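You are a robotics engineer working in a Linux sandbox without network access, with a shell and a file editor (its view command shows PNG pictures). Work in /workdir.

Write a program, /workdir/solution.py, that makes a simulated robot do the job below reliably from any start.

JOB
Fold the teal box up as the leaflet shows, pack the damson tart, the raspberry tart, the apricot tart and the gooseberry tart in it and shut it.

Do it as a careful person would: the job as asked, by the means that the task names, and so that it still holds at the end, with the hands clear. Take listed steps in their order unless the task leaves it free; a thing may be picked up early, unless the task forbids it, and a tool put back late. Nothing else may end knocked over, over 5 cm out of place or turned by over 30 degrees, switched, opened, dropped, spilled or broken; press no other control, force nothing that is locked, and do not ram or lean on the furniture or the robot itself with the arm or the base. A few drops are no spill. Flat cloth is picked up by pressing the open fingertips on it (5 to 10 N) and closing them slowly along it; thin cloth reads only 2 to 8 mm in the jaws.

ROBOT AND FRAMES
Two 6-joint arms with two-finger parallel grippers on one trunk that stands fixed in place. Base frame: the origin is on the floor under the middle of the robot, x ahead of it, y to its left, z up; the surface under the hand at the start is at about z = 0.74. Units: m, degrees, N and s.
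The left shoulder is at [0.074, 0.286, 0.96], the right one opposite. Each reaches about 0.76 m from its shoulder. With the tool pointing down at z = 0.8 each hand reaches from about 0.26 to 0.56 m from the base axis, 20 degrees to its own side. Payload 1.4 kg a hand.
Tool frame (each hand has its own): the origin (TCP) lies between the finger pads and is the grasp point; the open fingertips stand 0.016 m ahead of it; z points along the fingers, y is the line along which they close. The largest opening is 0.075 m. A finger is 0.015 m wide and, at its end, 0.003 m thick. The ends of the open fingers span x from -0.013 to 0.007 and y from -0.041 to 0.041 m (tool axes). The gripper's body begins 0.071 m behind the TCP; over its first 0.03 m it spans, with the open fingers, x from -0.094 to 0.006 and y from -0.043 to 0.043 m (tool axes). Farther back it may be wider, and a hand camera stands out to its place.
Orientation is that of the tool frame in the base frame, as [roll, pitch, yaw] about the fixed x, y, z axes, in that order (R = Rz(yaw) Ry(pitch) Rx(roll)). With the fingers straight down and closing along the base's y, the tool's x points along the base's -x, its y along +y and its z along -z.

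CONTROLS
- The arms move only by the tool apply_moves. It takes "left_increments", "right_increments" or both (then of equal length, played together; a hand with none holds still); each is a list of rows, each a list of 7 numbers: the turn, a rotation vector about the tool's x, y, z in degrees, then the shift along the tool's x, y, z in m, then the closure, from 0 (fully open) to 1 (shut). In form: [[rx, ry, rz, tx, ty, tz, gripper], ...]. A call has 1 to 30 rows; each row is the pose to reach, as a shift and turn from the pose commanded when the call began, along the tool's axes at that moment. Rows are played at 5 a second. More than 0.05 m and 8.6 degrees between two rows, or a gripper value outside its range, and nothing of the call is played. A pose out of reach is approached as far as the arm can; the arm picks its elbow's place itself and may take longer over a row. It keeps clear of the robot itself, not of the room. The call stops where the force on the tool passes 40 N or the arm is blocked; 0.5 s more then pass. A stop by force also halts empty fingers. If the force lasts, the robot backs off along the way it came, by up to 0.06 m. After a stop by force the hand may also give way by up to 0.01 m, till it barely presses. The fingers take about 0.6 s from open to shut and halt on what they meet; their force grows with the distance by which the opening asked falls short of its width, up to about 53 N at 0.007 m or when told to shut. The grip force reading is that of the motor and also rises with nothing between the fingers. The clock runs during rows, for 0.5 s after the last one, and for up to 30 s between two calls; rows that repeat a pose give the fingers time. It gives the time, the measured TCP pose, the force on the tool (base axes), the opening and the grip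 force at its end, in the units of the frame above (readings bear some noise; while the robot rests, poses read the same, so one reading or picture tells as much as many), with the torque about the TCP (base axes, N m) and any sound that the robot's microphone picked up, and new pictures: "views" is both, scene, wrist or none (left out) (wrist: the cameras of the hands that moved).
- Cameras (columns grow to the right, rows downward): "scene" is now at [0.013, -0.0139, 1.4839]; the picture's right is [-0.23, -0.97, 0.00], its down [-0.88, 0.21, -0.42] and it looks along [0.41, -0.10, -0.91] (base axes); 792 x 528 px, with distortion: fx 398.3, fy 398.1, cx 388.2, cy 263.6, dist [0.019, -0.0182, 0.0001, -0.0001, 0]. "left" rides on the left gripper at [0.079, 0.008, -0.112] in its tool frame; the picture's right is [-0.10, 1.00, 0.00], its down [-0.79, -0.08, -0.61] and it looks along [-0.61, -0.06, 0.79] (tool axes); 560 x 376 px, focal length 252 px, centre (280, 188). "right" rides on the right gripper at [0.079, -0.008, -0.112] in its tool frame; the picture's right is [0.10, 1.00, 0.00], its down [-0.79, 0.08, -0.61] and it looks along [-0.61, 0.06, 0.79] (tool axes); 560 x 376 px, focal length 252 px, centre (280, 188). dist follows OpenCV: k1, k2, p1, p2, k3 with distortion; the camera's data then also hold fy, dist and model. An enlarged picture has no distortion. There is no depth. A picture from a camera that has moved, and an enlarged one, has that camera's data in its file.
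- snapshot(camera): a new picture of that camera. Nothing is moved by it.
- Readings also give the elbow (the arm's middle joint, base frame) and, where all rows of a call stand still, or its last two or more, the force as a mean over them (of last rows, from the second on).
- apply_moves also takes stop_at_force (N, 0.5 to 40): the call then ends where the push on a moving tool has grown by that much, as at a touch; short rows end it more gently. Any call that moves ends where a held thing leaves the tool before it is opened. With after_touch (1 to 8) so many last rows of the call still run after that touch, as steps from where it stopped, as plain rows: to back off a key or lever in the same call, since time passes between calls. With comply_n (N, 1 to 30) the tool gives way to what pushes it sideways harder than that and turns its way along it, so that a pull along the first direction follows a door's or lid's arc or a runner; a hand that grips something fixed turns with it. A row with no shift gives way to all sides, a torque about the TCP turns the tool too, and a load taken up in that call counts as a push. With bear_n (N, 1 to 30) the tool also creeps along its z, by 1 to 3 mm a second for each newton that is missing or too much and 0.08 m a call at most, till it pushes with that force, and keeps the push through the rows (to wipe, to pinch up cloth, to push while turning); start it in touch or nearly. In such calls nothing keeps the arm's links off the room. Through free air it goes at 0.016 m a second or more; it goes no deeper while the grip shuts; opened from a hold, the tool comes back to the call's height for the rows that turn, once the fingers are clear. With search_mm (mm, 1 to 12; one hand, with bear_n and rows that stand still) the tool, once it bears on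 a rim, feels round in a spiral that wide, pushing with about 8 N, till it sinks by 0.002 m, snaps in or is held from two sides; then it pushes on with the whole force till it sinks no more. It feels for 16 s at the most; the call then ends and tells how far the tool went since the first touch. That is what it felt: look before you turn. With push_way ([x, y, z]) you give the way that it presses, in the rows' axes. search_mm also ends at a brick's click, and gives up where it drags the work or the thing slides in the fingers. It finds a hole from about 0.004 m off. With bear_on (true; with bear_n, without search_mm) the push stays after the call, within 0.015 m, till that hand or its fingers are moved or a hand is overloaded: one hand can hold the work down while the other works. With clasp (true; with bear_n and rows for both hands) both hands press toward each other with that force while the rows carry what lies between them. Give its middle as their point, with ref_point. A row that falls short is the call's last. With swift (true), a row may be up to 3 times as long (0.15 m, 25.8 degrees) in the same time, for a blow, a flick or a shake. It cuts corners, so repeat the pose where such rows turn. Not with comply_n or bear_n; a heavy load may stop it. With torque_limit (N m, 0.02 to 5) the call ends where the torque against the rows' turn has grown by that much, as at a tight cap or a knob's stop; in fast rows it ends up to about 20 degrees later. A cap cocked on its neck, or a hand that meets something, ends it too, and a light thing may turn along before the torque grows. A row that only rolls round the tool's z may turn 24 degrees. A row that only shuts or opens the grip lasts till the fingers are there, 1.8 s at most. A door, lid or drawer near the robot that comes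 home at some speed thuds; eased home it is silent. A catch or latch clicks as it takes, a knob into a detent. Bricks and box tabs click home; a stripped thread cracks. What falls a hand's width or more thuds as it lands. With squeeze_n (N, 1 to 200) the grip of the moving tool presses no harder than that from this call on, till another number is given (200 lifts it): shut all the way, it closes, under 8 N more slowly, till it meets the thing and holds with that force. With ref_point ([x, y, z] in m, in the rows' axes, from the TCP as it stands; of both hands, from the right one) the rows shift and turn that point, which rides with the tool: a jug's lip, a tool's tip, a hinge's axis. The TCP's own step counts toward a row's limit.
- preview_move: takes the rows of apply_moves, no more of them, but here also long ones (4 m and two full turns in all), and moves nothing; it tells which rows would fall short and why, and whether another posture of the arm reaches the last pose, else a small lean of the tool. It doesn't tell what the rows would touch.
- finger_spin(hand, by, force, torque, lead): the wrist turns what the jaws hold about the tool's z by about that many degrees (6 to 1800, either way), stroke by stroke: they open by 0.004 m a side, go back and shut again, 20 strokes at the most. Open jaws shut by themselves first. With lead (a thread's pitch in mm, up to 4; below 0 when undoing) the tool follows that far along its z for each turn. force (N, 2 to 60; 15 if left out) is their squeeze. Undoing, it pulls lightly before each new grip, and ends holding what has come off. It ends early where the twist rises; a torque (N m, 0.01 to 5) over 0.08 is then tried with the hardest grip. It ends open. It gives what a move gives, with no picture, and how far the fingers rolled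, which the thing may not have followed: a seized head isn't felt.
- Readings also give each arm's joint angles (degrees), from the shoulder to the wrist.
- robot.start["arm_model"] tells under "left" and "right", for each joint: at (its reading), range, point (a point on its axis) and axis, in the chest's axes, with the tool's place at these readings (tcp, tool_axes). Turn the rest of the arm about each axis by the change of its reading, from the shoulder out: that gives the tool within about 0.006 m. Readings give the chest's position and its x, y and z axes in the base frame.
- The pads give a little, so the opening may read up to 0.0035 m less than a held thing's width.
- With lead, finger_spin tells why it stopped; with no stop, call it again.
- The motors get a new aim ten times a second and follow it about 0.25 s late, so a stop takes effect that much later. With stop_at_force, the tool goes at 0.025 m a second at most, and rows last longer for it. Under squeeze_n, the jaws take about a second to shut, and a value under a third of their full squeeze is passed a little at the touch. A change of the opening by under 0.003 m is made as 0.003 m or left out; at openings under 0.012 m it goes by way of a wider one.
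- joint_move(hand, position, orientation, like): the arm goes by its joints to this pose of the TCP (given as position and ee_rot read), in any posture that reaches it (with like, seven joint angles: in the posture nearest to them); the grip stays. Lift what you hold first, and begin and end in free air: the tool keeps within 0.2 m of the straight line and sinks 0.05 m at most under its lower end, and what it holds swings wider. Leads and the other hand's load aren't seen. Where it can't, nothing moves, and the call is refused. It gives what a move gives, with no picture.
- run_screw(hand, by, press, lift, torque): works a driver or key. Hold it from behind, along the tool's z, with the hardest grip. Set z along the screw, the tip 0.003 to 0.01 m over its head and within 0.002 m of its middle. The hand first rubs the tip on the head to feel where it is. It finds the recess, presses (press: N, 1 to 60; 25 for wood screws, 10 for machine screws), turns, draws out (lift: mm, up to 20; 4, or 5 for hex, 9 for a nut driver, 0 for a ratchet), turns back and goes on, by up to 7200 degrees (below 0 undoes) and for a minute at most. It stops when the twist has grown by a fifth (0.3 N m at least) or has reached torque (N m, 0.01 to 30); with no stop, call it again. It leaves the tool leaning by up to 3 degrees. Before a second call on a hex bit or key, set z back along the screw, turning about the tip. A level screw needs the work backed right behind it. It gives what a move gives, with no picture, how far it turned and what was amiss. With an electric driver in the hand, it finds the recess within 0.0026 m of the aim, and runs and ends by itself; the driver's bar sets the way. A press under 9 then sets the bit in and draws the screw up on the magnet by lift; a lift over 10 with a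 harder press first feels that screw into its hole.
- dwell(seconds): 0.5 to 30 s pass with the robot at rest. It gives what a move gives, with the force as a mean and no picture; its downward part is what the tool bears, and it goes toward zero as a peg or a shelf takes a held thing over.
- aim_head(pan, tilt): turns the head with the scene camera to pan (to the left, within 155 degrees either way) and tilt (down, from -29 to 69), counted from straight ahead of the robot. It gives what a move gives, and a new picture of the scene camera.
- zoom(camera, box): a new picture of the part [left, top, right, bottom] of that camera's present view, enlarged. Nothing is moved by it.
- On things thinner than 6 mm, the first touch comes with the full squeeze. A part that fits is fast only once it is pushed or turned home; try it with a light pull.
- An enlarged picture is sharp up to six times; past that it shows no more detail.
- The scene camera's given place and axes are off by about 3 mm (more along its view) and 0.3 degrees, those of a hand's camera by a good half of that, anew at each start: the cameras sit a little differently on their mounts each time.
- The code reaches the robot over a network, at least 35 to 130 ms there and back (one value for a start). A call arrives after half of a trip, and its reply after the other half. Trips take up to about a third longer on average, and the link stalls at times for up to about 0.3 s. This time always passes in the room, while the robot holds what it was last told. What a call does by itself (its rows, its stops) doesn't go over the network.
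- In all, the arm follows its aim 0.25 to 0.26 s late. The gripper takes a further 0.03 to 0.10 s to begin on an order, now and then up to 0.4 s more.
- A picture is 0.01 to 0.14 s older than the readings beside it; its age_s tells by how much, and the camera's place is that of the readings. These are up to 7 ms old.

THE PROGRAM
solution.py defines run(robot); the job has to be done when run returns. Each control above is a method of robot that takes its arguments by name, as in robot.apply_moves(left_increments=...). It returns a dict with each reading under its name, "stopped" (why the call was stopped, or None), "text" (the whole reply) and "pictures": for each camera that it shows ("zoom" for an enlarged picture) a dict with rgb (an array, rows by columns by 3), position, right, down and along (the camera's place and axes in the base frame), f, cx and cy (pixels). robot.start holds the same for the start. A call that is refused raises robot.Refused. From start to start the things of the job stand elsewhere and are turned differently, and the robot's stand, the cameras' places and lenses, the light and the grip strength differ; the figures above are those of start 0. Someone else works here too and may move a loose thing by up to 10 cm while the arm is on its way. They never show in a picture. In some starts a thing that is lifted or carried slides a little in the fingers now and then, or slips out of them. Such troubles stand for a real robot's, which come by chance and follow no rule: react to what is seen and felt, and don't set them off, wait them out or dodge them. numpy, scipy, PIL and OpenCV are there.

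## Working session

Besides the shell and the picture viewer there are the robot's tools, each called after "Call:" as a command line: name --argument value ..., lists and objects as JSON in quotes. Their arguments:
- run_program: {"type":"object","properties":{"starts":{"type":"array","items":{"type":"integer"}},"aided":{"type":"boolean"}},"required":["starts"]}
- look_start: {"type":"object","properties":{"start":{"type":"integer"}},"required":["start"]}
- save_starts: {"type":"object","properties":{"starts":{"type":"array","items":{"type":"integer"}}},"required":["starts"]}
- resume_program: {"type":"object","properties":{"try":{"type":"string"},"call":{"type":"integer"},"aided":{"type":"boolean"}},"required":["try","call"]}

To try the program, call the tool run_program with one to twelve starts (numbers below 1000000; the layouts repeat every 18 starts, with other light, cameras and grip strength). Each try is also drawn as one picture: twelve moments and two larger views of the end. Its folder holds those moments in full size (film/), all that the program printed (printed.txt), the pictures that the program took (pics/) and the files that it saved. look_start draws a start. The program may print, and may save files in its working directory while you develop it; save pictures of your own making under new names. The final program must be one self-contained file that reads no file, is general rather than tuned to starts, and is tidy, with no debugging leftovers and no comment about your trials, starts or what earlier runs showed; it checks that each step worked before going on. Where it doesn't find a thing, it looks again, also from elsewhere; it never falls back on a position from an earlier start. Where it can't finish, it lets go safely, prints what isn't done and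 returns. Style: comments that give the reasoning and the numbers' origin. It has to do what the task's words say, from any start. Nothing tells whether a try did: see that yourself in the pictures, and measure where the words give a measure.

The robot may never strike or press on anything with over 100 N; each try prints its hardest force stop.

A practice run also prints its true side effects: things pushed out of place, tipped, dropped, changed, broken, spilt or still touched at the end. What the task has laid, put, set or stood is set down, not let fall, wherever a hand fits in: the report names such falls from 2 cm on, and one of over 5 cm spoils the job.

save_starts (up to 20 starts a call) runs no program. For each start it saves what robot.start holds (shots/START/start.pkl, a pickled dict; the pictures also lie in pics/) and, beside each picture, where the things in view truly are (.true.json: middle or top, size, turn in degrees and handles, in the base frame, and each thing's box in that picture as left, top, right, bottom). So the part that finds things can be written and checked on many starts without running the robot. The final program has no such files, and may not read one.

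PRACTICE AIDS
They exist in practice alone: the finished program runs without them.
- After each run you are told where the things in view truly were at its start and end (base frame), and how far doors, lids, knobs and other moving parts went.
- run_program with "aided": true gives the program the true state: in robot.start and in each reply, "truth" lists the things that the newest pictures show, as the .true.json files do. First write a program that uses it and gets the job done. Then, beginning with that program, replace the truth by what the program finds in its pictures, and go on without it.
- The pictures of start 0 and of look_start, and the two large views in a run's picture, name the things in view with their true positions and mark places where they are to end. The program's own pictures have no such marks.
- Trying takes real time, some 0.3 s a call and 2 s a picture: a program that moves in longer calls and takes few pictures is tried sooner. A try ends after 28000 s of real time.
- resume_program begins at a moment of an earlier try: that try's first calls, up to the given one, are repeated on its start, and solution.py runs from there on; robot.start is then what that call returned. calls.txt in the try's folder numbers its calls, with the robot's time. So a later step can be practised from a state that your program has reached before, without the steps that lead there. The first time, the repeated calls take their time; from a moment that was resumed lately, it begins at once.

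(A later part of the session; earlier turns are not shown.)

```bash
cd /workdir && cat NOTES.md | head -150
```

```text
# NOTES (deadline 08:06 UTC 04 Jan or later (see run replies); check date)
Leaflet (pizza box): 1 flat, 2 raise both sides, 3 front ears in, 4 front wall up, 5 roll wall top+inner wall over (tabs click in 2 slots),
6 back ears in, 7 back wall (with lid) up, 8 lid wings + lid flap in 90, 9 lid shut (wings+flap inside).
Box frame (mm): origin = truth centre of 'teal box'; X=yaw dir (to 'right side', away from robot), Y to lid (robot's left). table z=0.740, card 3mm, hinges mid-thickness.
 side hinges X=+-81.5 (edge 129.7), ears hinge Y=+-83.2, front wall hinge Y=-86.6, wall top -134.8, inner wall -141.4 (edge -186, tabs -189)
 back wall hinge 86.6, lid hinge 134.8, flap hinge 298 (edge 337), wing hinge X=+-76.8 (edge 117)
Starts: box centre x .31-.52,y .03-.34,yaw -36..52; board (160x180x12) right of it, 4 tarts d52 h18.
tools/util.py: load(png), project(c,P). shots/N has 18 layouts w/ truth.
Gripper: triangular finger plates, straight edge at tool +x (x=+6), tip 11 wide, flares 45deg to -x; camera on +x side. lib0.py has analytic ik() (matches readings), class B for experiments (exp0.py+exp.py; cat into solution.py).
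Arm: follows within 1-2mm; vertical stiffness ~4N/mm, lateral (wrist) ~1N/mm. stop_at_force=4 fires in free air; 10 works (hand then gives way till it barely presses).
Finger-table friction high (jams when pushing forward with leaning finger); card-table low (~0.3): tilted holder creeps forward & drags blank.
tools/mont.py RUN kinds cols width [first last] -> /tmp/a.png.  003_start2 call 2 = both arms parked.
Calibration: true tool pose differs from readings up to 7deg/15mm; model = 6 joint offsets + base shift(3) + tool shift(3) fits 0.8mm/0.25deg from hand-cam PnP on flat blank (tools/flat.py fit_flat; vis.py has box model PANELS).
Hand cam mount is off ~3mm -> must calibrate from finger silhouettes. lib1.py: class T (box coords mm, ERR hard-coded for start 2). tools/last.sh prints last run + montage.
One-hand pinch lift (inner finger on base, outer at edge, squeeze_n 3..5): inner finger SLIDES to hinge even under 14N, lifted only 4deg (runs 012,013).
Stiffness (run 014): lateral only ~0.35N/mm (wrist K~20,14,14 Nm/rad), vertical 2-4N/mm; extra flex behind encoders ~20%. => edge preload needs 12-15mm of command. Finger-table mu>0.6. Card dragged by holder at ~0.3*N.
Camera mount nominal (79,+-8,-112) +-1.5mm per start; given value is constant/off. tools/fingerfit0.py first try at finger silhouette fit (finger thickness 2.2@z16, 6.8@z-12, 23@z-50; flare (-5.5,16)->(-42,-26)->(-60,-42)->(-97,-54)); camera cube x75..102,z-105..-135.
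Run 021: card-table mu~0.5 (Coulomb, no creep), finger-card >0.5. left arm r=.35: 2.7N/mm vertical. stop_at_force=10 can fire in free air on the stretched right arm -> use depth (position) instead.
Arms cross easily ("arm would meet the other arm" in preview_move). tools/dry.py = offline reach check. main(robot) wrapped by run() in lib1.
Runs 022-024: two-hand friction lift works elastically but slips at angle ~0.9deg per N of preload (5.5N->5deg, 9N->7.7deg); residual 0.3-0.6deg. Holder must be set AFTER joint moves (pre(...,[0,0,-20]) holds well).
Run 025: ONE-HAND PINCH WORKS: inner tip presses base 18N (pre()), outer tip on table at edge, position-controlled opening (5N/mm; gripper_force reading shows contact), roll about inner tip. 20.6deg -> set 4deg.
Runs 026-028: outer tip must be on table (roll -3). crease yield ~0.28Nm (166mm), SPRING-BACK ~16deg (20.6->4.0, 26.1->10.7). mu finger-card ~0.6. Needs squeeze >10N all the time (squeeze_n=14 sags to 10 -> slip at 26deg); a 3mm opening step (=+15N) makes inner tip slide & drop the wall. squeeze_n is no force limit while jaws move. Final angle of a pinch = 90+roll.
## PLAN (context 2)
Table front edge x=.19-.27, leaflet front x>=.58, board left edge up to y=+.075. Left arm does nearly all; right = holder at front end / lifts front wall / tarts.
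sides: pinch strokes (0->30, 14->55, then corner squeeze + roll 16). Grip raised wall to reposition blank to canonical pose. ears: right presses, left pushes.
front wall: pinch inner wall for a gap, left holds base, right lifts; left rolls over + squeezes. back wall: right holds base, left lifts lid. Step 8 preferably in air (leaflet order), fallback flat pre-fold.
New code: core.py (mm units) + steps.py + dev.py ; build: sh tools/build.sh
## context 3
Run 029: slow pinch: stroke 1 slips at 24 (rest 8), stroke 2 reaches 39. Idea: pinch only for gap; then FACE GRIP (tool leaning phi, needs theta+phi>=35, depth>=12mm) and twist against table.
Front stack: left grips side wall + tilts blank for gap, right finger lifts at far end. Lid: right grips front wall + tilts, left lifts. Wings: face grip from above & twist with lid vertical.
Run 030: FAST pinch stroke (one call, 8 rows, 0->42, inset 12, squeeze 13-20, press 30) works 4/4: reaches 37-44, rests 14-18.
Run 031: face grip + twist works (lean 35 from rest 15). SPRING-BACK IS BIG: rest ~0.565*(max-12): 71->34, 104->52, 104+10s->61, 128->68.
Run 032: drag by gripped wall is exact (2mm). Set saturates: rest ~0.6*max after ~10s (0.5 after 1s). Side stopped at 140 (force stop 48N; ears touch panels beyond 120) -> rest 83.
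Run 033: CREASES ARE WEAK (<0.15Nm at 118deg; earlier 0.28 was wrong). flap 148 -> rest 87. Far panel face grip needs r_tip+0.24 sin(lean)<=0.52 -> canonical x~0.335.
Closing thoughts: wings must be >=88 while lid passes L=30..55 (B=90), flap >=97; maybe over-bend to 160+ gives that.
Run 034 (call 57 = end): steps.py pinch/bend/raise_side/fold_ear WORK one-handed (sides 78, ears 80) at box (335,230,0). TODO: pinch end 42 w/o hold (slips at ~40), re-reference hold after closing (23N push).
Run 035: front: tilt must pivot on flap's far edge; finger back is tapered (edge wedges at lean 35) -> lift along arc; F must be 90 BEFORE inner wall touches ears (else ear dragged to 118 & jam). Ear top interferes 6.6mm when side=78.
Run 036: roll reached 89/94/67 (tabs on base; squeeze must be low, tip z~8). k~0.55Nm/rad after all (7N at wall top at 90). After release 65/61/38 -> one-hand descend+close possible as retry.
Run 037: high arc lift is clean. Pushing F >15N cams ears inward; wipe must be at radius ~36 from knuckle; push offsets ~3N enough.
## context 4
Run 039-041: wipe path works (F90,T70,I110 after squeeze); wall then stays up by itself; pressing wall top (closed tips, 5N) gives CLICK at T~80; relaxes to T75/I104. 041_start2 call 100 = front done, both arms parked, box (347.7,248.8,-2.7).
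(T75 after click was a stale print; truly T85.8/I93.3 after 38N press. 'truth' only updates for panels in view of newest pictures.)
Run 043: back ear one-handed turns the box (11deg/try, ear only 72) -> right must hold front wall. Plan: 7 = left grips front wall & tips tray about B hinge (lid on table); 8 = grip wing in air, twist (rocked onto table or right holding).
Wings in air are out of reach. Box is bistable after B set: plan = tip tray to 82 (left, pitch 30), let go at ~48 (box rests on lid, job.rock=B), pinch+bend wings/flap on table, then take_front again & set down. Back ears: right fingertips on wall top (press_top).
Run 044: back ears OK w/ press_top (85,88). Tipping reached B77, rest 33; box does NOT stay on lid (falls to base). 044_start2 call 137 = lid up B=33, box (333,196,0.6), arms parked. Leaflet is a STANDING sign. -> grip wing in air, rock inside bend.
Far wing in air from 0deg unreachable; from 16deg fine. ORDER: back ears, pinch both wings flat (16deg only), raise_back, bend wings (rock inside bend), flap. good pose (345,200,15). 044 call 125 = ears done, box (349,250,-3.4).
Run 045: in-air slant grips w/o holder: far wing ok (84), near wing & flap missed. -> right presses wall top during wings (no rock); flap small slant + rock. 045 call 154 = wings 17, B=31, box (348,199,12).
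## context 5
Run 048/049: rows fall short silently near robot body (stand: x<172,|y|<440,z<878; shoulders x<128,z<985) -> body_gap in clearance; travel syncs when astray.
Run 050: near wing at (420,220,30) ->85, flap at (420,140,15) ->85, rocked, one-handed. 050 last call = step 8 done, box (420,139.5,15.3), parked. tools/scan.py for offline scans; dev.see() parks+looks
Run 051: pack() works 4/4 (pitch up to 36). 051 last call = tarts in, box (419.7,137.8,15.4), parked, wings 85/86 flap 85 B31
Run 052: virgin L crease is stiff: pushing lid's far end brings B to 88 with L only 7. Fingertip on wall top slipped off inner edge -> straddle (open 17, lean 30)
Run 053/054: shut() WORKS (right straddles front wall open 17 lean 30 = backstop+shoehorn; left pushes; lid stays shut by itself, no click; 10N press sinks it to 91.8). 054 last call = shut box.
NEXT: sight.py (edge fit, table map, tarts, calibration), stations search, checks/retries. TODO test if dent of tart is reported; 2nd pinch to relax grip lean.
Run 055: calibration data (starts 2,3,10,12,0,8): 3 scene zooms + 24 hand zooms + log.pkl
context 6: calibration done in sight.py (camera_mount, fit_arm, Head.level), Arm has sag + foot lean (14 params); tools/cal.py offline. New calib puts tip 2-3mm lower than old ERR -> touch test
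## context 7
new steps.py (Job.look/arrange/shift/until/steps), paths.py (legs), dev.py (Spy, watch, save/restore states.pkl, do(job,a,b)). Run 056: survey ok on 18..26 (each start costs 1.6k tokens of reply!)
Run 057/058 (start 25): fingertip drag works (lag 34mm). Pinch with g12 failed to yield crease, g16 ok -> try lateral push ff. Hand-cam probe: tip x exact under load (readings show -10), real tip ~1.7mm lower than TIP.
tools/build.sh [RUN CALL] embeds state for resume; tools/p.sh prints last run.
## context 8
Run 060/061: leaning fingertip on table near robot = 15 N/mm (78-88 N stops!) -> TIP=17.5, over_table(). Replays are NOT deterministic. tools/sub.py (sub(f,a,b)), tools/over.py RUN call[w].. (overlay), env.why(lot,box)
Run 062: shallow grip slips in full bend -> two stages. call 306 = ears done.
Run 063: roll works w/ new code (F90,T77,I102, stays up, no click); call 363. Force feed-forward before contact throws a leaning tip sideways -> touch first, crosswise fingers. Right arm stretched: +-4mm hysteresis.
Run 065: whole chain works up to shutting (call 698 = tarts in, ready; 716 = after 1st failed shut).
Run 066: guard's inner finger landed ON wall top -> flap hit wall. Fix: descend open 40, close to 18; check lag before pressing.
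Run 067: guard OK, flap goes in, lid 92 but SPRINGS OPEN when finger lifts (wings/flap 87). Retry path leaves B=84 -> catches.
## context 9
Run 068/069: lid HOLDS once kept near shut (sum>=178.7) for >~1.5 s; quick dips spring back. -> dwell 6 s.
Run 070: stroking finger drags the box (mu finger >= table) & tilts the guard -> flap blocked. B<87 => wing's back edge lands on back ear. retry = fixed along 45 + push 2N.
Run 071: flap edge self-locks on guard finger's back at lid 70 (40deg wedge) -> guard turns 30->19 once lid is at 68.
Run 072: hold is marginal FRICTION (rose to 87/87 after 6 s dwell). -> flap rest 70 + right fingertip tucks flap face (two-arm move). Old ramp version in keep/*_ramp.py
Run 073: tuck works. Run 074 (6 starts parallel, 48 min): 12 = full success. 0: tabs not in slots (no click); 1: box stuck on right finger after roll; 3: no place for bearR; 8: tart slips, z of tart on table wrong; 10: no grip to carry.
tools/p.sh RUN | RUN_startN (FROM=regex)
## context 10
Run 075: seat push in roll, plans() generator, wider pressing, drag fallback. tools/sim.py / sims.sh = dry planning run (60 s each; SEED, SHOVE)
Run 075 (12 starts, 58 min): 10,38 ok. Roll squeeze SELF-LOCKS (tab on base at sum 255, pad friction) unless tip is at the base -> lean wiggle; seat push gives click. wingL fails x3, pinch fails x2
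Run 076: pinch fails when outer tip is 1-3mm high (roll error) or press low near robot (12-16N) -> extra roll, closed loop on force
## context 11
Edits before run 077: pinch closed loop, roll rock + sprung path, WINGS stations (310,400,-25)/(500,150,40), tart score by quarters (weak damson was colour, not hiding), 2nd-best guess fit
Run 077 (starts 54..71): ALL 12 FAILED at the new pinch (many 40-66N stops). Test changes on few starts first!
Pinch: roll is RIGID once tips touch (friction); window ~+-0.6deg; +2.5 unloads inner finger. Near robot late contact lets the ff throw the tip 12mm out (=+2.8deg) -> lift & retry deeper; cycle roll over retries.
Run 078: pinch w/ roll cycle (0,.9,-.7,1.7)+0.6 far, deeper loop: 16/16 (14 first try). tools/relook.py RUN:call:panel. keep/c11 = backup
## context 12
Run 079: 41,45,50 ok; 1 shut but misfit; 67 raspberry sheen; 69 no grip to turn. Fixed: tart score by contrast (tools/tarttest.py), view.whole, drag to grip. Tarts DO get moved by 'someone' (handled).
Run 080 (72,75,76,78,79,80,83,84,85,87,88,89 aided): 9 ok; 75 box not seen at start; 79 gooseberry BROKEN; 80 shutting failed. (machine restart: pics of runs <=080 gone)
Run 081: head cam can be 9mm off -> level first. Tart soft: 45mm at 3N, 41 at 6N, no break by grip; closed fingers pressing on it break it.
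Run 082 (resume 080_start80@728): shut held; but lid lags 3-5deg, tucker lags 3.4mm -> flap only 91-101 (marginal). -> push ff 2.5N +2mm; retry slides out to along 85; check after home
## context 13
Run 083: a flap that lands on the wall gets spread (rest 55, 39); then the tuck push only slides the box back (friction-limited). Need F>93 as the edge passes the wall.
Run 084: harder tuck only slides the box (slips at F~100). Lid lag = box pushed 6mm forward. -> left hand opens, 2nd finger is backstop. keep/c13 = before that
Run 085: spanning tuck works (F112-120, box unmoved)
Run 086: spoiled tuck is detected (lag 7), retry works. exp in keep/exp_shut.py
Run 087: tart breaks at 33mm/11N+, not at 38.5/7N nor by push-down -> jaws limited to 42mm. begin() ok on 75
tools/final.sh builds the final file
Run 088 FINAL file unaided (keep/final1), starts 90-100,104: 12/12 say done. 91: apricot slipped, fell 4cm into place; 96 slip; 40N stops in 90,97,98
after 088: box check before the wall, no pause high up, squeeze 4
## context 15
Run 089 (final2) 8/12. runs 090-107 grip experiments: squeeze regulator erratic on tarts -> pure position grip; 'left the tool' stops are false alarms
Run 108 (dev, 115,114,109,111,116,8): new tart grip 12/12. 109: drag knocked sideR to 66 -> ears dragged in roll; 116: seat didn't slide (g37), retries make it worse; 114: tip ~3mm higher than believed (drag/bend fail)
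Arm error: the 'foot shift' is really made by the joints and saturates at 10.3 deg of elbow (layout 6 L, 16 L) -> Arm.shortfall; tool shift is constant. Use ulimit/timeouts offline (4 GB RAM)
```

```bash
cd /workdir && cat model.py paths.py
```

```text
# ---------------------------------------------------------------- the box

# The blank's outline, measured in enlarged pictures. Its frame lies on the table under the middle of
# the base: x to the right side, y to the lid. The card is 3 mm thick and folds about its middle.
CARD = 3.0
SIDE_CREASE, SIDE_EDGE = 81.5, 129.4
EAR_CREASE, END_CREASE = 83.2, 86.6
TOP_CREASE, INNER_CREASE, INNER_EDGE = 134.8, 141.4, 186.8
LID_CREASE, FLAP_CREASE, FLAP_EDGE = 135.0, 298.0, 337.0
WING_CREASE, WING_EDGE = 76.8, 117.0
WALL = SIDE_EDGE - SIDE_CREASE
KEPT = 0.58  # a crease that is held for some seconds keeps this share of the farthest that it was bent


def both_halves(half):
    return half + [(-x, y) for x, y in half[::-1]]


def make_panels():
    """name: (the panel that it hangs on, a point of the crease, its axis, the outline anticlockwise)"""
    panels = {"base": (None, None, None, both_halves([(SIDE_CREASE, -END_CREASE), (SIDE_CREASE, END_CREASE)]))}
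    panels["front"] = ("base", (0, -END_CREASE), (-1, 0),
                       both_halves([(83, -TOP_CREASE), (83, -92), (SIDE_CREASE, -END_CREASE)]))
    panels["top"] = ("front", (0, -TOP_CREASE), (-1, 0), both_halves([(79, -INNER_CREASE), (79, -TOP_CREASE)]))
    panels["inner"] = ("top", (0, -INNER_CREASE), (-1, 0), both_halves(
        [(26.5, -INNER_EDGE), (28.5, -189.8), (61, -189.8), (63, -INNER_EDGE), (76, -INNER_EDGE), (79, -INNER_CREASE)]))
    panels["back"] = ("base", (0, END_CREASE), (1, 0), both_halves([(SIDE_CREASE, END_CREASE), (SIDE_CREASE, LID_CREASE)]))
    panels["lid"] = ("back", (0, LID_CREASE), (1, 0), both_halves([(77.7, LID_CREASE), (77.7, FLAP_CREASE)]))
    panels["flap"] = ("lid", (0, FLAP_CREASE), (1, 0), both_halves([(72.1, FLAP_CREASE), (60.6, FLAP_EDGE)]))
    for tag, s in (("R", 1), ("L", -1)):
        def sided(outline):
            return [(s * x, y) for x, y in outline[::s]]

        panels["side" + tag] = ("base", (s * SIDE_CREASE, 0), (0, -s), sided(
            [(SIDE_CREASE, -EAR_CREASE), (SIDE_EDGE, -EAR_CREASE), (SIDE_EDGE, EAR_CREASE), (SIDE_CREASE, EAR_CREASE)]))
        panels["fear" + tag] = ("side" + tag, (0, -EAR_CREASE), (-1, 0), sided(
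            [(84.1, -142.7), (117.5, -142.7), (127.5, -122.7), (127.5, -EAR_CREASE), (84.1, -EAR_CREASE)]))
        panels["bear" + tag] = ("side" + tag, (0, EAR_CREASE), (1, 0), sided(
            [(84.1, EAR_CREASE), (127.5, EAR_CREASE), (127.5, 118.7), (117.5, 138.7), (84.1, 138.7)]))
        panels["wing" + tag] = ("lid", (s * WING_CREASE, 0), (0, -s), sided(
            [(WING_CREASE, 140.4), (85, 142.1), (92.8, 146.8), (101.2, 156.1), (109.5, 168.8), (WING_EDGE, 185),
             (WING_EDGE, 275.4), (WING_CREASE, 290.4)]))
    return panels


PANELS = make_panels()


def panel_frame(name, angles):
    """The way from the flat blank (z = 0 in the card's middle) to the box's frame, for one panel."""
    parent, point, axis, _ = PANELS[name]
    if parent is None:
        return Frame((0, 0, CARD / 2))
    R, crease = turn(vec(*axis, 0) * angles.get(name, 0.0)), vec(*point, 0)
    return panel_frame(parent, angles) * Frame(crease - R @ crease, R)


def panel_frames(angles):
    return {name: panel_frame(name, angles) for name in PANELS}


def crease_frame(name, along=0.0):
    """A frame on a panel's crease, in the flat blank's axes: x away from the panel, y the crease's axis."""
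    _, point, axis, _ = PANELS[name]
    y = vec(*axis, 0)
    return Frame(vec(*point, 0) + along * np.abs(y), np.stack([np.cross(y, EZ), y, EZ], 1))


def reach_of(name):
    """How far a panel's outer edge is from its crease."""
    return -crease_frame(name).local([(x, y, 0) for x, y in PANELS[name][3]])[:, 0].min()


def spread(outline, spacing=7.0):
    """Points along a panel's outline and all over it."""
    corners = np.array(outline, float)
    edges = [a + t * (b - a) for a, b in zip(corners, np.roll(corners, -1, 0))
             for t in np.arange(0, 1, spacing / 1.5 / np.linalg.norm(b - a))]
    low, high = corners.min(0), corners.max(0)
    inside = [(x, y) for x in np.arange(low[0] + 5, high[0], 2 * spacing) for y in np.arange(low[1] + 5, high[1], 2 * spacing)
              if cv2.pointPolygonTest(corners.astype(np.float32), (x, y), False) > 0]
    return np.array([(x, y, 0) for x, y in edges + inside])


SPREAD = {name: spread(panel[3]) for name, panel in PANELS.items()}


def hangs_on(name, other):
    return name is not None and (name == other or hangs_on(PANELS[name][0], other))


def family(name):
    """A panel and all that hangs on it."""
    return [other for other in PANELS if hangs_on(other, name)]


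def card_points(angles, without=()):
    """Points all over the box in its own frame, without some panels."""
    return np.vstack([frame(SPREAD[name]) for name, frame in panel_frames(angles).items() if name not in without])


def rocked(angle, about=END_CREASE):
    """The box's pose, in its own frame, with the front tipped up: about the back wall's crease, or a line beyond."""
    pivot = Frame((0, about, CARD / 2))
    return pivot * Frame(R=turn(-angle * EX)) * pivot.inverse()


TART_WIDTH, TART_HEIGHT, BOARD = 52.0, 18.0, 12.0
TART_SKIN = np.array([(r * cos(a), r * sin(a), z) for r, z in ((26, 18), (26, 8), (13, 18)) for a in range(0, 360, 20)])
# These leave 18 mm between the tarts, and 12 mm to the lid's wings and flap.
SPOTS = [vec(x, y, CARD) for x in (-35, 35) for y in (-35, 35)]


# ---------------------------------------------------------------- paths of the hands, in the box's frame

FRONT_PANELS = ("front", "top", "inner", "fearL", "fearR")
AMPLE = 8.0  # so much room, in mm or in degrees of a joint, is as good as more


class Plan:
    """A path that an arm can follow, in legs of some ways each."""

    def __init__(self, merit, arm, legs):
        self.merit, self.arm, self.legs = merit, arm, legs


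class Paths:
    """The paths by which a hand could do one thing, each as (cost, legs), and the panels that it has to touch."""

    def __init__(self, hands, paths, angles, touched):
        self.hands, self.card, self.paths, tools = hands, card_points(angles, touched), [], []
        for cost, legs in paths:
            ways = sum(legs, [])
            # The hand keeps the same room to the box wherever that lies.
            room = min(hand_gap(way.tool.local(way.box(self.card)), way.opening).min() for way in ways)
            if room > 0:
                self.paths.append((cost + max(5 - room, 0) / 2, len(tools), legs))
                tools += [way.tool for way in ways]
        self.tools = Frame([tool.p for tool in tools], np.array([tool.R for tool in tools]))

    def plans(self, rig, box, things, least, other=None):
        """The plans that have the least room, first those that best keep off the joints' stops and all else."""
        def room_for(arm, ways, room):
            for way in ways:
                if room >= least:
                    room = min(room, arm.margin(way), rig.clearance(arm, way.tool, way.opening, things, other),
                               cdist(arm.bulk_at(way.tool)[1], way.box(self.card)).min() - FOREARM_RADIUS)
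            return room

        if not self.paths:
            return
        costs, starts, paths = zip(*self.paths)
        found, hopes = [], []
        for arm in (getattr(rig, hand) for hand in self.hands):
            margins = np.minimum.reduceat(arm.margin(Way(box * self.tools)), starts)
            hopes += [(min(margin, AMPLE), cost - min(costs), arm, legs) for margin, cost, legs in zip(margins, costs, paths)]
        for room, cost, arm, legs in sorted((hope for hope in hopes if hope[0] >= least), key=lambda hope: hope[1] - hope[0]):
            while found and found[-1].merit >= room - cost:
                yield found.pop()
            legs = [[way.on(box) for way in leg] for leg in legs]
            if (room := room_for(arm, sum(legs, []), room)) >= least:
                found = sorted([Plan(room - cost, arm, legs)] + found, key=lambda plan: plan.merit)
        yield from found[::-1]


def hold(point, heading, flip, pitch=0.0):
    """A grip on the faces of the card, in the flat blank's axes: where the fingers end and which way they point.

    With pitch the hand leans toward its camera's side, in the card's plane.
    """
    z = vec(cos(heading), sin(heading), 0)
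    return placed((*point, 0), axes(z, flip * cross(EZ, z)) @ turn(-pitch * EY), TIP)


def leaning(lean, pitch, flip=1):
    """The fingers close along the box's y; the hand leans to the front by lean, and to its camera's side by pitch."""
    return turn(lean * EX) @ axes(-EZ, -flip * EX) @ turn(-pitch * EY)


def backed_off(way, distance):
    return Way(way.tool + -distance * way.tool.R[:, 2], way.opening, box=way.box)


def over_table(way):
    """Backed off until the fingers' corners are 2 mm over the table, on which a leaning finger would jam."""
    corners = way.tool([TIP + (x, side * (way.opening / 2 + 2.2), 0) for x in (-6, 6) for side in (1, -1)])
    return backed_off(way, max(2 - corners[:, 2].min(), 0) / max(-way.tool.R[2, 2], 0.3))


def places_on(name):
    """Where along its crease a panel may be taken, each with its cost."""
    middle, span = {"side": (0, 60), "wing": (228, 30), "flap": (0, 40)}[name[:4]]
    return (0, middle), (1, middle - span), (1, middle + span)


def pinching(name, angles):
    """Raise a panel that lies on the table, far enough for a finger to get under it.

    One finger presses on the card inside the crease, the other squeezes the panel's edge, and the hand
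    rolls about the first. The forces stay within the hand, so neither the light blank nor the soft arm
    has to take them. The edge creeps off the fingertip within seconds, so it is one quick stroke.
    """
    inset, end, length, parent = 13, 43, reach_of(name), PANELS[name][0]
    first = -atan2(CARD + 0.3, inset + length)  # rolled back at first, so that the outer finger reaches the table
    press, push = 29, 6  # at a friction of 0.6 the inner finger then bears a squeeze of 17 N

    def chord(angle):
        """From the inner fingertip to the lower corner of the edge: how far out and how far up."""
        return inset + length * cos(angle) + CARD / 2 * sin(angle), length * sin(angle) - CARD / 2 * (1 + cos(angle))

    out, up = chord(max(angles[name], 0))
    on_pad = max(up * cos(first) - out * sin(first), 0)
    stroke = []
    for out, up in map(chord, np.linspace(max(angles[name], 0), end, 9)):
        width = np.sqrt(out ** 2 + up ** 2 - on_pad ** 2)
        stroke.append((atan2(up, out) - atan2(on_pad, width), width))
    (_, width), (last, narrow) = stroke[0], stroke[-1]
    wide = min(width + 12, FULL_OPENING)

    def path(along, finger):
        crease = panel_frame(parent, angles) * crease_frame(name, along)

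        def way(roll, width, opening, press=0.0, push=0.0, lift=0.0):
            at = fingertip(finger, width)
            R = turn(roll * EY) @ axes(-EZ, finger * EY)
            return Way(crease * placed((inset, 0, CARD / 2 + lift), R, at), opening, crease.R @ vec(push, 0, -press), at)

        spread = first * width / wide, wide, wide
        return ([way(*spread, lift=12)], [way(*spread, lift=-1), way(*spread, press)],
                [way(first, width, width - 2, press, push)], [way(roll, w, w, press, push) for roll, w in stroke[1:]],
                [way(last, narrow + 14, narrow + 14, 8)],
                [way(last, narrow + 14, narrow + 14, lift=-1), way(last / 2, narrow + 14, narrow + 14, lift=45)])

    return Paths(("left",), [(cost, path(along, finger)) for cost, along in places_on(name) for finger in (1, -1)],
                 angles, family(name) + [parent])


def edge_grips(name, angles):
    """Grips (cost, hold, angle) over a panel's outer edge. The panel comes to that angle as the fingers close."""
    start, length, grips = angles[name], reach_of(name), []
    aloft = PANELS[name][0] == "lid"
    choice = (0, 10, 20) if name == "flap" else (25, 40, 55, 62, 70, 80) if aloft else (55, 62, 70, 80)
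    for angle in sorted({max(start, angle) for angle in choice}):
        if angle - start > 56:  # with a friction of 0.6 the fingers would squeeze the panel out
            continue
        depth = 20 if aloft else min(25, (length * sin(start) - 3) / sin(angle))
        for cost, along in places_on(name):
            crease = crease_frame(name, along)
            grips += [(cost + (angle - start) / 12 + abs(pitch) / 12,
                       hold(crease((depth - length, 0, 0))[:2], crease.yaw, flip, pitch), angle)
                      for flip in (1, -1) for pitch in ((-35, -20, 0, 20, 35) if aloft else (0, 25))]
    return grips


def ear_grips(name, angles):
    """Grips on an ear from above. The fingers widen to one side, and have to stay clear of the side wall."""
    across, along, grips = (1 if name[-1] == "R" else -1), (1 if name[0] == "b" else -1), []
    for flip in (1, -1):
        outward = hold((0, 0), 90 + 90 * across, flip).R[1, 0] * along < 0
        point = (across * (SIDE_EDGE - 24), along * (EAR_CREASE + (28 if outward else 42)))
        grips += [((not outward) + pitch / 8, hold(point, 90 + 90 * across, flip, pitch), angles[name])
                  for pitch in ((0, 15) if outward else (0,))]
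    return grips


def handling(name, angles, grip, angle, out, back):
    """Take a panel by its faces, bring it through two legs of (its angle, the box's pose, press) and let it go."""
    def panel(angle):
        return panel_frame(name, {**angles, name: angle})

    def way(angle, box=Frame(), press=0.0):
        return Way(box * panel(angle) * grip, 0, -press * EZ, box=box)

    # The panel lies aslant between the open fingers, its edge on the outer pad.
    crease = crease_frame(name)
    edge = crease((-reach_of(name), crease.local(grip(TIP))[1], 0))
    depth = min(np.linalg.norm(edge - grip(TIP)), 30)
    opening = depth * abs(np.tan(np.radians(angle - angles[name]))) + 24
    shift = panel(angles[name])(edge) - panel(angle)(edge) + panel(angle).R[:, 2] * (opening / 2 - 12)
    around, last = Way(way(angle).tool + shift, opening), way(*back[-1])
    return ([backed_off(around, depth + 15)], [over_table(Way(around.tool, opening - less)) for less in (0, 18)],
            [way(*point) for point in out], [way(*point) for point in back],
            [backed_off(Way(last.tool, 42, box=last.box), depth + 15)])


def bending(name, angles, press=5.0):
    """Turn a panel about its crease, while the table keeps the rest from turning.

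    It springs back by four tenths, so it goes as far as its neighbours allow. A lid that stands up is laid on
    the table meanwhile, by rocking the box.
    """
    # A side that lies low gives too short a grip for the whole way, so it is first brought half up.
    # The flap is left at 70 degrees: its spring against the front wall is what holds the lid shut.
    end = {"side": 134 if angles[name] > 28 else 90, "fear": 150, "bear": 150, "wing": 148, "flap": 122}[name[:4]]
< truncated lines 297-312 >
...angles, hands, height, out, back):
    """Grip the double wall from above, down to a height, and bring the box through two legs of (pose, press)."""
    def path(grip):
        def leg(points):
            return [Way(box * grip, 0, -press * EZ, box=box) for box, press in points]

        last = back[-1][0]
        return [Way(grip + 45 * EZ, 36)], [Way(grip, 36)], leg(out), leg(back), [Way(last * grip + 45 * EZ, 36, box=last)]

    return Paths(hands, [(abs(along) / 20 + abs(pitch) / 12, path(placed((along, 3.3 - END_CREASE, height), leaning(0, pitch, flip), TIP)))
                         for along in (-30, 0, 30) for flip in (1, -1) for pitch in (-30, -15, 0, 15, 30, 45)], angles, FRONT_PANELS)


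def hauling(angles, poses):
    """Slide the box through some poses by its double wall."""
    return by_the_front(angles, ("left", "right"), TART_HEIGHT + 11, [(box, 0) for box in poses], [(poses[-1], 0)])


def carrying(angles, poses):
    """Slide the box through some poses by the side that stands higher."""
    name = "sideR" if angles["sideR"] > angles["sideL"] + 20 else "sideL"

    def path(grip, angle):
        press = (angle - angles[name]) / 20  # against the crease's spring
        return handling(name, angles, grip, angle, [(angle, box, press) for box in poses], [(angle, poses[-1], press)])

    return Paths(("left",), [(cost, path(grip, angle)) for cost, grip, angle in edge_grips(name, angles)], angles, family(name))


def dragging(angles, poses):
    """Slide the blank under the shut fingertips, which hold on it better than it does on the table."""
    def path(x, heading, pitch):
        corner = lowest_corner(pitch)

        def way(box, lift, press=0.0, push=0.0):
            force = push * unit(poses[-1].p + 1e-6) - press * EZ
            return Way(box * placed((x, 30, CARD + lift), turn(heading * EZ) @ leaning(0, pitch), corner), 0, force, corner, box)

        return [way(poses[0], 25)], [way(box, 0, 8, min(i, 3)) for i, box in enumerate(poses)], [way(poses[-1], 25)]

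    return Paths(("left", "right"), [(pitch / 12 - x / 40, path(x, heading, pitch)) for x in (0, -55)
                                     for heading in (-45, 0, 45) for pitch in (0, 15, 30)], angles, ["base", "back"])


def tipping(angles):
    """Stand the tray on the back wall and set it down again: the table does the bending, and the lid comes up."""
    rocks = np.linspace(0, 82, 13)
    return by_the_front(angles, ("left",), 17, [(rocked(a), 1 + a / 12) for a in rocks],
                        [(rocked(a), max(a - 35, 0) / 6) for a in rocks[-2::-1]])


def holding(angles):
    """Grip a side near its back end, and tip the blank about its far end if a finger doesn't fit under the near one."""
    tipped = rocked(6.5 if angles["front"] + angles["top"] + angles["inner"] < 35 else 0, FLAP_EDGE)

    def path(name, flip, pitch):
        crease = crease_frame(name, 60)
        grip = hold(crease((25 - WALL, 0, 0))[:2], crease.yaw, flip * crease.R[0, 0], flip * pitch)
        at, upright = panel_frame(name, angles) * grip, panel_frame(name, {name: 90}) * grip
        return [Way(at + 45 * EZ, 30)], [Way(at, 30)], [Way(tipped * upright, 0, box=tipped)], [Way(upright, 0, -5 * EZ)]

    # The hand leans to the back, out of the other one's way.
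    return Paths(("left",), [(cost + (name == "sideR"), path(name, flip, pitch)) for name in ("sideL", "sideR")
                             for cost, flip, pitch in ((0, 1, 35), (0, -1, 20), (1, 1, 20), (1, -1, 5))], angles, ["sideL", "sideR"])


def rolling(angles):
    """Lift the front wall against the ears, wipe the inner wall over them, squeeze it to the front wall and draw it down.

    The front wall has to stand upright before the inner wall meets the ears, or it drags them along.
    The points are the inner fingertip's y and z, the lean, the opening, the push and the press.
    """
    wipe = [(-55, 69, 35, 45, 4, 4), (-46, 50, 17, 45, 3, 5), (-44, 33, 0, 45, 2, 5), (-50, 17, 0, 38, 1, 3), (-60, 5, 0, 28, 0, 1)]
    if angles["front"] > 80:
        hover, down, roll = (-63, 80, 0, 40), [(-63, 12, 0, 40)], [(-63, 6, 0, 40)]
    elif angles["top"] + angles["inner"] > 45:  # a wall that has sprung back is stood up by the outer finger
        hover, down = (-155, 100, 40, 75), [(-155, 60, 40, 75)]
        roll = [(-93, 63, 40, 75), (-68, 70, 40, 75, 1), (-35, 81, 40, 75, 3)] + wipe
    else:
        hover, down = (-205, 48, 40, 0), [(-200, 18, 40, 0), (-164, 16, 40, 0)]
        roll = [(-164, 50, 40, 0, 0, -1), (-148, 70, 40, 0, 1, -1), (-120, 76, 40, 0, 2), (-90, 80, 35, 45, 3), (-70, 79, 35, 45, 4, 2)] + wipe

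    def path(x, pitch):
        def way(y, z, lean, opening, push=0.0, press=0.0):
            at = fingertip(1, opening)
            return Way(placed((x, y, z), leaning(lean, pitch), at), opening, (0, push, -press), at)

        # The tabs would jam on the base short of their slots. The hand leans out, so that its pad lifts the inner wall.
        low = 6 + 6 * sin(pitch)
        rock = [way(-82, low - 2 + lean / 4, lean, 0) for lean in (0, 0, 7, 7, 7, 0)]
        seat = [way(-83, low, 0, 0, 0, press) for press in (24, 24, 0)]
        # The jaws leave wide open and go high, so that they miss a wall that springs up again.
        away = [way(-46, z, 0, FULL_OPENING) for z in (low + 3, low + 3, 100)]
        return ([way(*hover)], [way(*point) for point in down], [way(*point) for point in roll + [(-74, 5, 0, 14)]],
                rock, [way(-76, low + 7, 0, 15)], seat, away)

    return Paths(("right",), [(pitch / 10 - x / 15, path(x, pitch)) for x in (0, -20) for pitch in (0, 15, 25, 35, 42)],
                 angles, FRONT_PANELS + ("base",))


def pressing(angles, force, hand, y=3.5 - END_CREASE):
    """The shut fingertips bear on the top of the double wall, lying across it so as not to miss it, or on the lid.

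    They touch before they press: the aim for a force lies to the side, too, where the hand leans.
    """
    def path(x, lean, pitch, quarter):
        corner = lowest_corner(-lean * quarter)

        def way(z, press=0.0):
            return Way(placed((x, y - lean / 35, z), leaning(lean, pitch) @ turn(quarter * EZ), corner), 0, -press * EZ, corner)

        return [way(80)], [way(56), way(49), way(49), way(51, force)]

    # The right hand leans to the front, out of the left one's way.
    places = itertools.product((0, -45, 45), (25, 35, 43)) if hand == "right" else [(0, 0)]
    return Paths((hand,), [(lean / 8 + abs(x) / 90 + pitch / 15, path(x, lean, pitch, quarter)) for x, lean in places
                           for pitch in (0, 15, 30) for quarter in (-90, 90)], angles, (*FRONT_PANELS, *family("lid")))


# The hands close in on the flap and the back wall, go down with the lid, and ease off once the flap is in.
# Each entry is the lid's angle, how far the hands have closed in, and the share of their push.
TUCK = ([(68, t, t) for t in np.linspace(0, 1, 6)] + [(lid, 1, 1) for lid in np.arange(68, 83, 1.25)]
        + [(83 + 4 * t, 1, 1 - t) for t in (0.2, 0.4, 0.6, 0.8, 1, 1)])


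def flap_push(angles):
    """What it takes to hold the flap at 110 degrees; the edge clears the wall from 96 on."""
    return 0.075 * (110 - min(angles["flap"], 70))


def tucking(angles):
    """The fingers straddle the double wall, so that the box stays while the lid comes over. Then they push the flap in.

    The flap would else land on the wall. They hold it just past the upright, and go down with it.
    """
    def path(lean, pitch):
        R = leaning(lean, pitch)

        def astride(z, opening):
            return Way(placed((0, 5.5 - END_CREASE, z), R, TIP), opening)

        def on_flap(lid, near, share):
            flap = panel_frame("flap", {"back": 90, "lid": lid, "flap": 186 - lid})
            lever = min(30, flap((0, FLAP_CREASE, 0))[2] - WALL - 8)
            point = flap((0, FLAP_CREASE + lever, -CARD / 2)) + (1 - near) * vec(0, -28, 8)
            return Way(placed(point, R, TIP + 2.2 * EY), 0, share * flap_push(angles) * EY)

        return ([astride(80, 42)], [astride(38, 42), astride(38, 42), astride(38, 21)],
                [backed_off(astride(38, 24), 45), on_flap(TUCK[0][0], -0.6, 0)],
                [on_flap(*entry) for entry in TUCK], [backed_off(on_flap(*TUCK[-1]), 40)])

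    return Paths(("right",), [(abs(lean - 38) / 5 + pitch / 12, path(lean, pitch)) for lean in (33, 38, 45) for pitch in (0, 15, 30)],
                 angles, FRONT_PANELS)


def closing(angles):
    """A finger pushes the lid over from behind. The back wall's crease is the softer, so that wall comes up first.

    Then the hand opens, and its other finger stands behind that wall: the table alone wouldn't bear the push on the flap.
    """
    first = angles["back"], angles["lid"]

    def path(flip, pitch):
        def way(back, lid, along, lean, up=0.0, off=0.0, press=0.0, push=0.0):
            at = lowest_corner(pitch * (not up)) + (0, -flip * (2.2 + up / 6), -up)
            lid = panel_frame("lid", {"back": max(back, first[0]), "lid": max(lid, first[1])})
            return Way(placed(lid((0, LID_CREASE + along, -CARD / 2 - off)), leaning(-lean, pitch, flip), at), 0, (0, -push, -press), at)

        def spanning(lid, near=0.0, share=0.0, press=3.5, off=0.0, height=36.0):
            at = lowest_corner(pitch) - flip * FULL_OPENING / 2 * EY
            point = panel_frame("lid", {"back": 90, "lid": lid})((0, LID_CREASE + 44 + lid / 5 + 13 * near, -CARD / 2))
            lean = np.degrees(np.arcsin((point[2] - height) / FULL_OPENING))
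            force = 0, -max(share * flap_push(angles), press * cos(lid)), -press
            return Way(placed(point + off * EZ, leaning(-lean, pitch, flip), at), FULL_OPENING, force, at)

        if sum(first) < 60:  # a low lid is lifted on the finger's back
            up = [way(*first, 195, 50, 20, 10), way(*first, 166, 50, 20), way(55, 3, 164, 50, 20), way(75, 6, 164, 45, 20),
                  way(88, 8, 140, 38), way(90, 18, 130, 25), way(90, 32, 115, 12), way(90, 45, 98, 5), way(90, 54, 85, 3)]
        else:  # one that has been bent before is pushed near its crease, or the wings would come down on the ears
            up = [way(*first, 42, 42, off=20), way(*first, 42, 42), way(70, 45, 42, 30, push=1), way(90, 54, 45, 3, push=2)]
        return (up[:1], up[1:] + [spanning(58, height=64)], [spanning(*entry) for entry in TUCK], [spanning(90, press=7.5)],
                [spanning(90, press=0, off=off) for off in (6, 50)])

    return Paths(("left",), [(abs(pitch) / 12, path(flip, pitch)) for flip in (1, -1) for pitch in (0, 15, 30, -15)],
                 angles, family("back"))


def tart_grip(place, heading, pitch):
    """The pads are on the tart's middle, and the fingers' lowest corner is 4 mm over its underside."""
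    return placed(place + (4 + 7 * cos(pitch) + 6 * sin(pitch)) * EZ, turn(heading * EZ) @ leaning(0, pitch), (0, 0, 9))


class Packing:
    """The paths by which some tarts, given by their places, could be carried into the box one after the other."""

    NARROW = TART_WIDTH + 10  # the opening between the walls and the other tarts

    def __init__(self, tarts, packed, angles):
        self.tarts, self.card = tarts, np.vstack([card_points(angles)] + [TART_SKIN + place for place in packed])
        self.spots = [spot for spot in SPOTS if all(np.linalg.norm(spot - place) > TART_WIDTH + 2 for place in packed)]

    def plans(self, rig, box, things, least):
        """The plan for the first tart, if all have one. The spots that are hardest to reach are filled first."""
        card, spots, plans = box(self.card), [tuple(box(spot)) for spot in self.spots], []

        def around(place):
            return np.vstack([card, things[(things[:, 2] > place[2] + 2) & (np.hypot(*(things - place)[:, :2].T) > 30)]])

        @functools.cache
        def grip(arm, pitch, place):
            """The best (room, heading, opening) at a place."""
            points, found = around(place), []
            opening = self.NARROW if np.abs(box.local(place)).max() < END_CREASE else FULL_OPENING
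            for heading in sorted(range(-120, 121, 15), key=abs):
                tools, room = [tart_grip(place + rise * EZ, heading - 15 * arm.side, pitch) for rise in (0, 20, 45, 65)], AMPLE
                for tool in tools[::-1]:
                    if room >= least:
                        room = min(room, arm.margin(Way(tool)))
                        room = min(room, rig.clearance(arm, tool, opening, points) + 2) if room >= least else room
                if room >= least:
                    found.append((room - abs(heading) / 60, heading - 15 * arm.side, opening))
                if found and max(found)[0] > AMPLE - abs(heading) / 60 - 1:
                    break
            return max(found, default=None)

        def carry(arm, pitch, start, spot):
            (_, first, opening), (_, last, _) = grip(arm, pitch, tuple(start)), grip(arm, pitch, spot)

            def way(place, t, opening=None):
                return Way(tart_grip(place, first + t * (last - first), pitch), opening)

            # No higher than the other tarts and the walls ask for, so that a slip would be a short fall.
            low, high, points = [], [], around(start)
            for t in np.linspace(0, 1, int(np.linalg.norm(spot - start) / 24) + 2):
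                place = start + t * (spot - start)
                if np.abs(box.local(place)[:2]).max() < END_CREASE + TART_WIDTH / 2 + 34:
                    high.append(way(vec(*place[:2], TABLE + WALL + 12), t))
                else:
                    low.append(way(vec(*place[:2], TABLE + BOARD + TART_HEIGHT + 10), t))
            if all(arm.margin(way) > least / 2 and rig.clearance(arm, way.tool, TART_WIDTH, points) > least for way in low + high):
                # The pose over the spot is repeated, or the arm would cut that corner.
                return ([way(start + 45 * EZ, 0, opening)], [way(start, 0)], low, high + high[-1:],
                        [way(spot - EZ / 2, 1)], [way(spot + 65 * EZ, 1, self.NARROW)])

        for start in self.tarts:
            options = []
            for arm, pitch in itertools.product((rig.right, rig.left), (0, 12, 24, 36, 44)):
                pick = grip(arm, pitch, tuple(start))
                for spot in spots if pick else ():
                    if put := grip(arm, pitch, spot):
                        merit = min(pick[0], put[0]) - pitch / 8
                        options.append((merit + np.linalg.norm(spot - arm.foot((60, 300 * arm.side, TABLE))) / 8, merit, arm, pitch, spot))
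            for _, merit, arm, pitch, spot in sorted(options, key=lambda option: -option[0]):
                if legs := carry(arm, pitch, start, spot):
                    plans.append(Plan(merit, arm, legs))
                    spots.remove(spot)
                    break
            else:
                return
        yield Plan(min(plan.merit for plan in plans), plans[0].arm, plans[0].legs)
```

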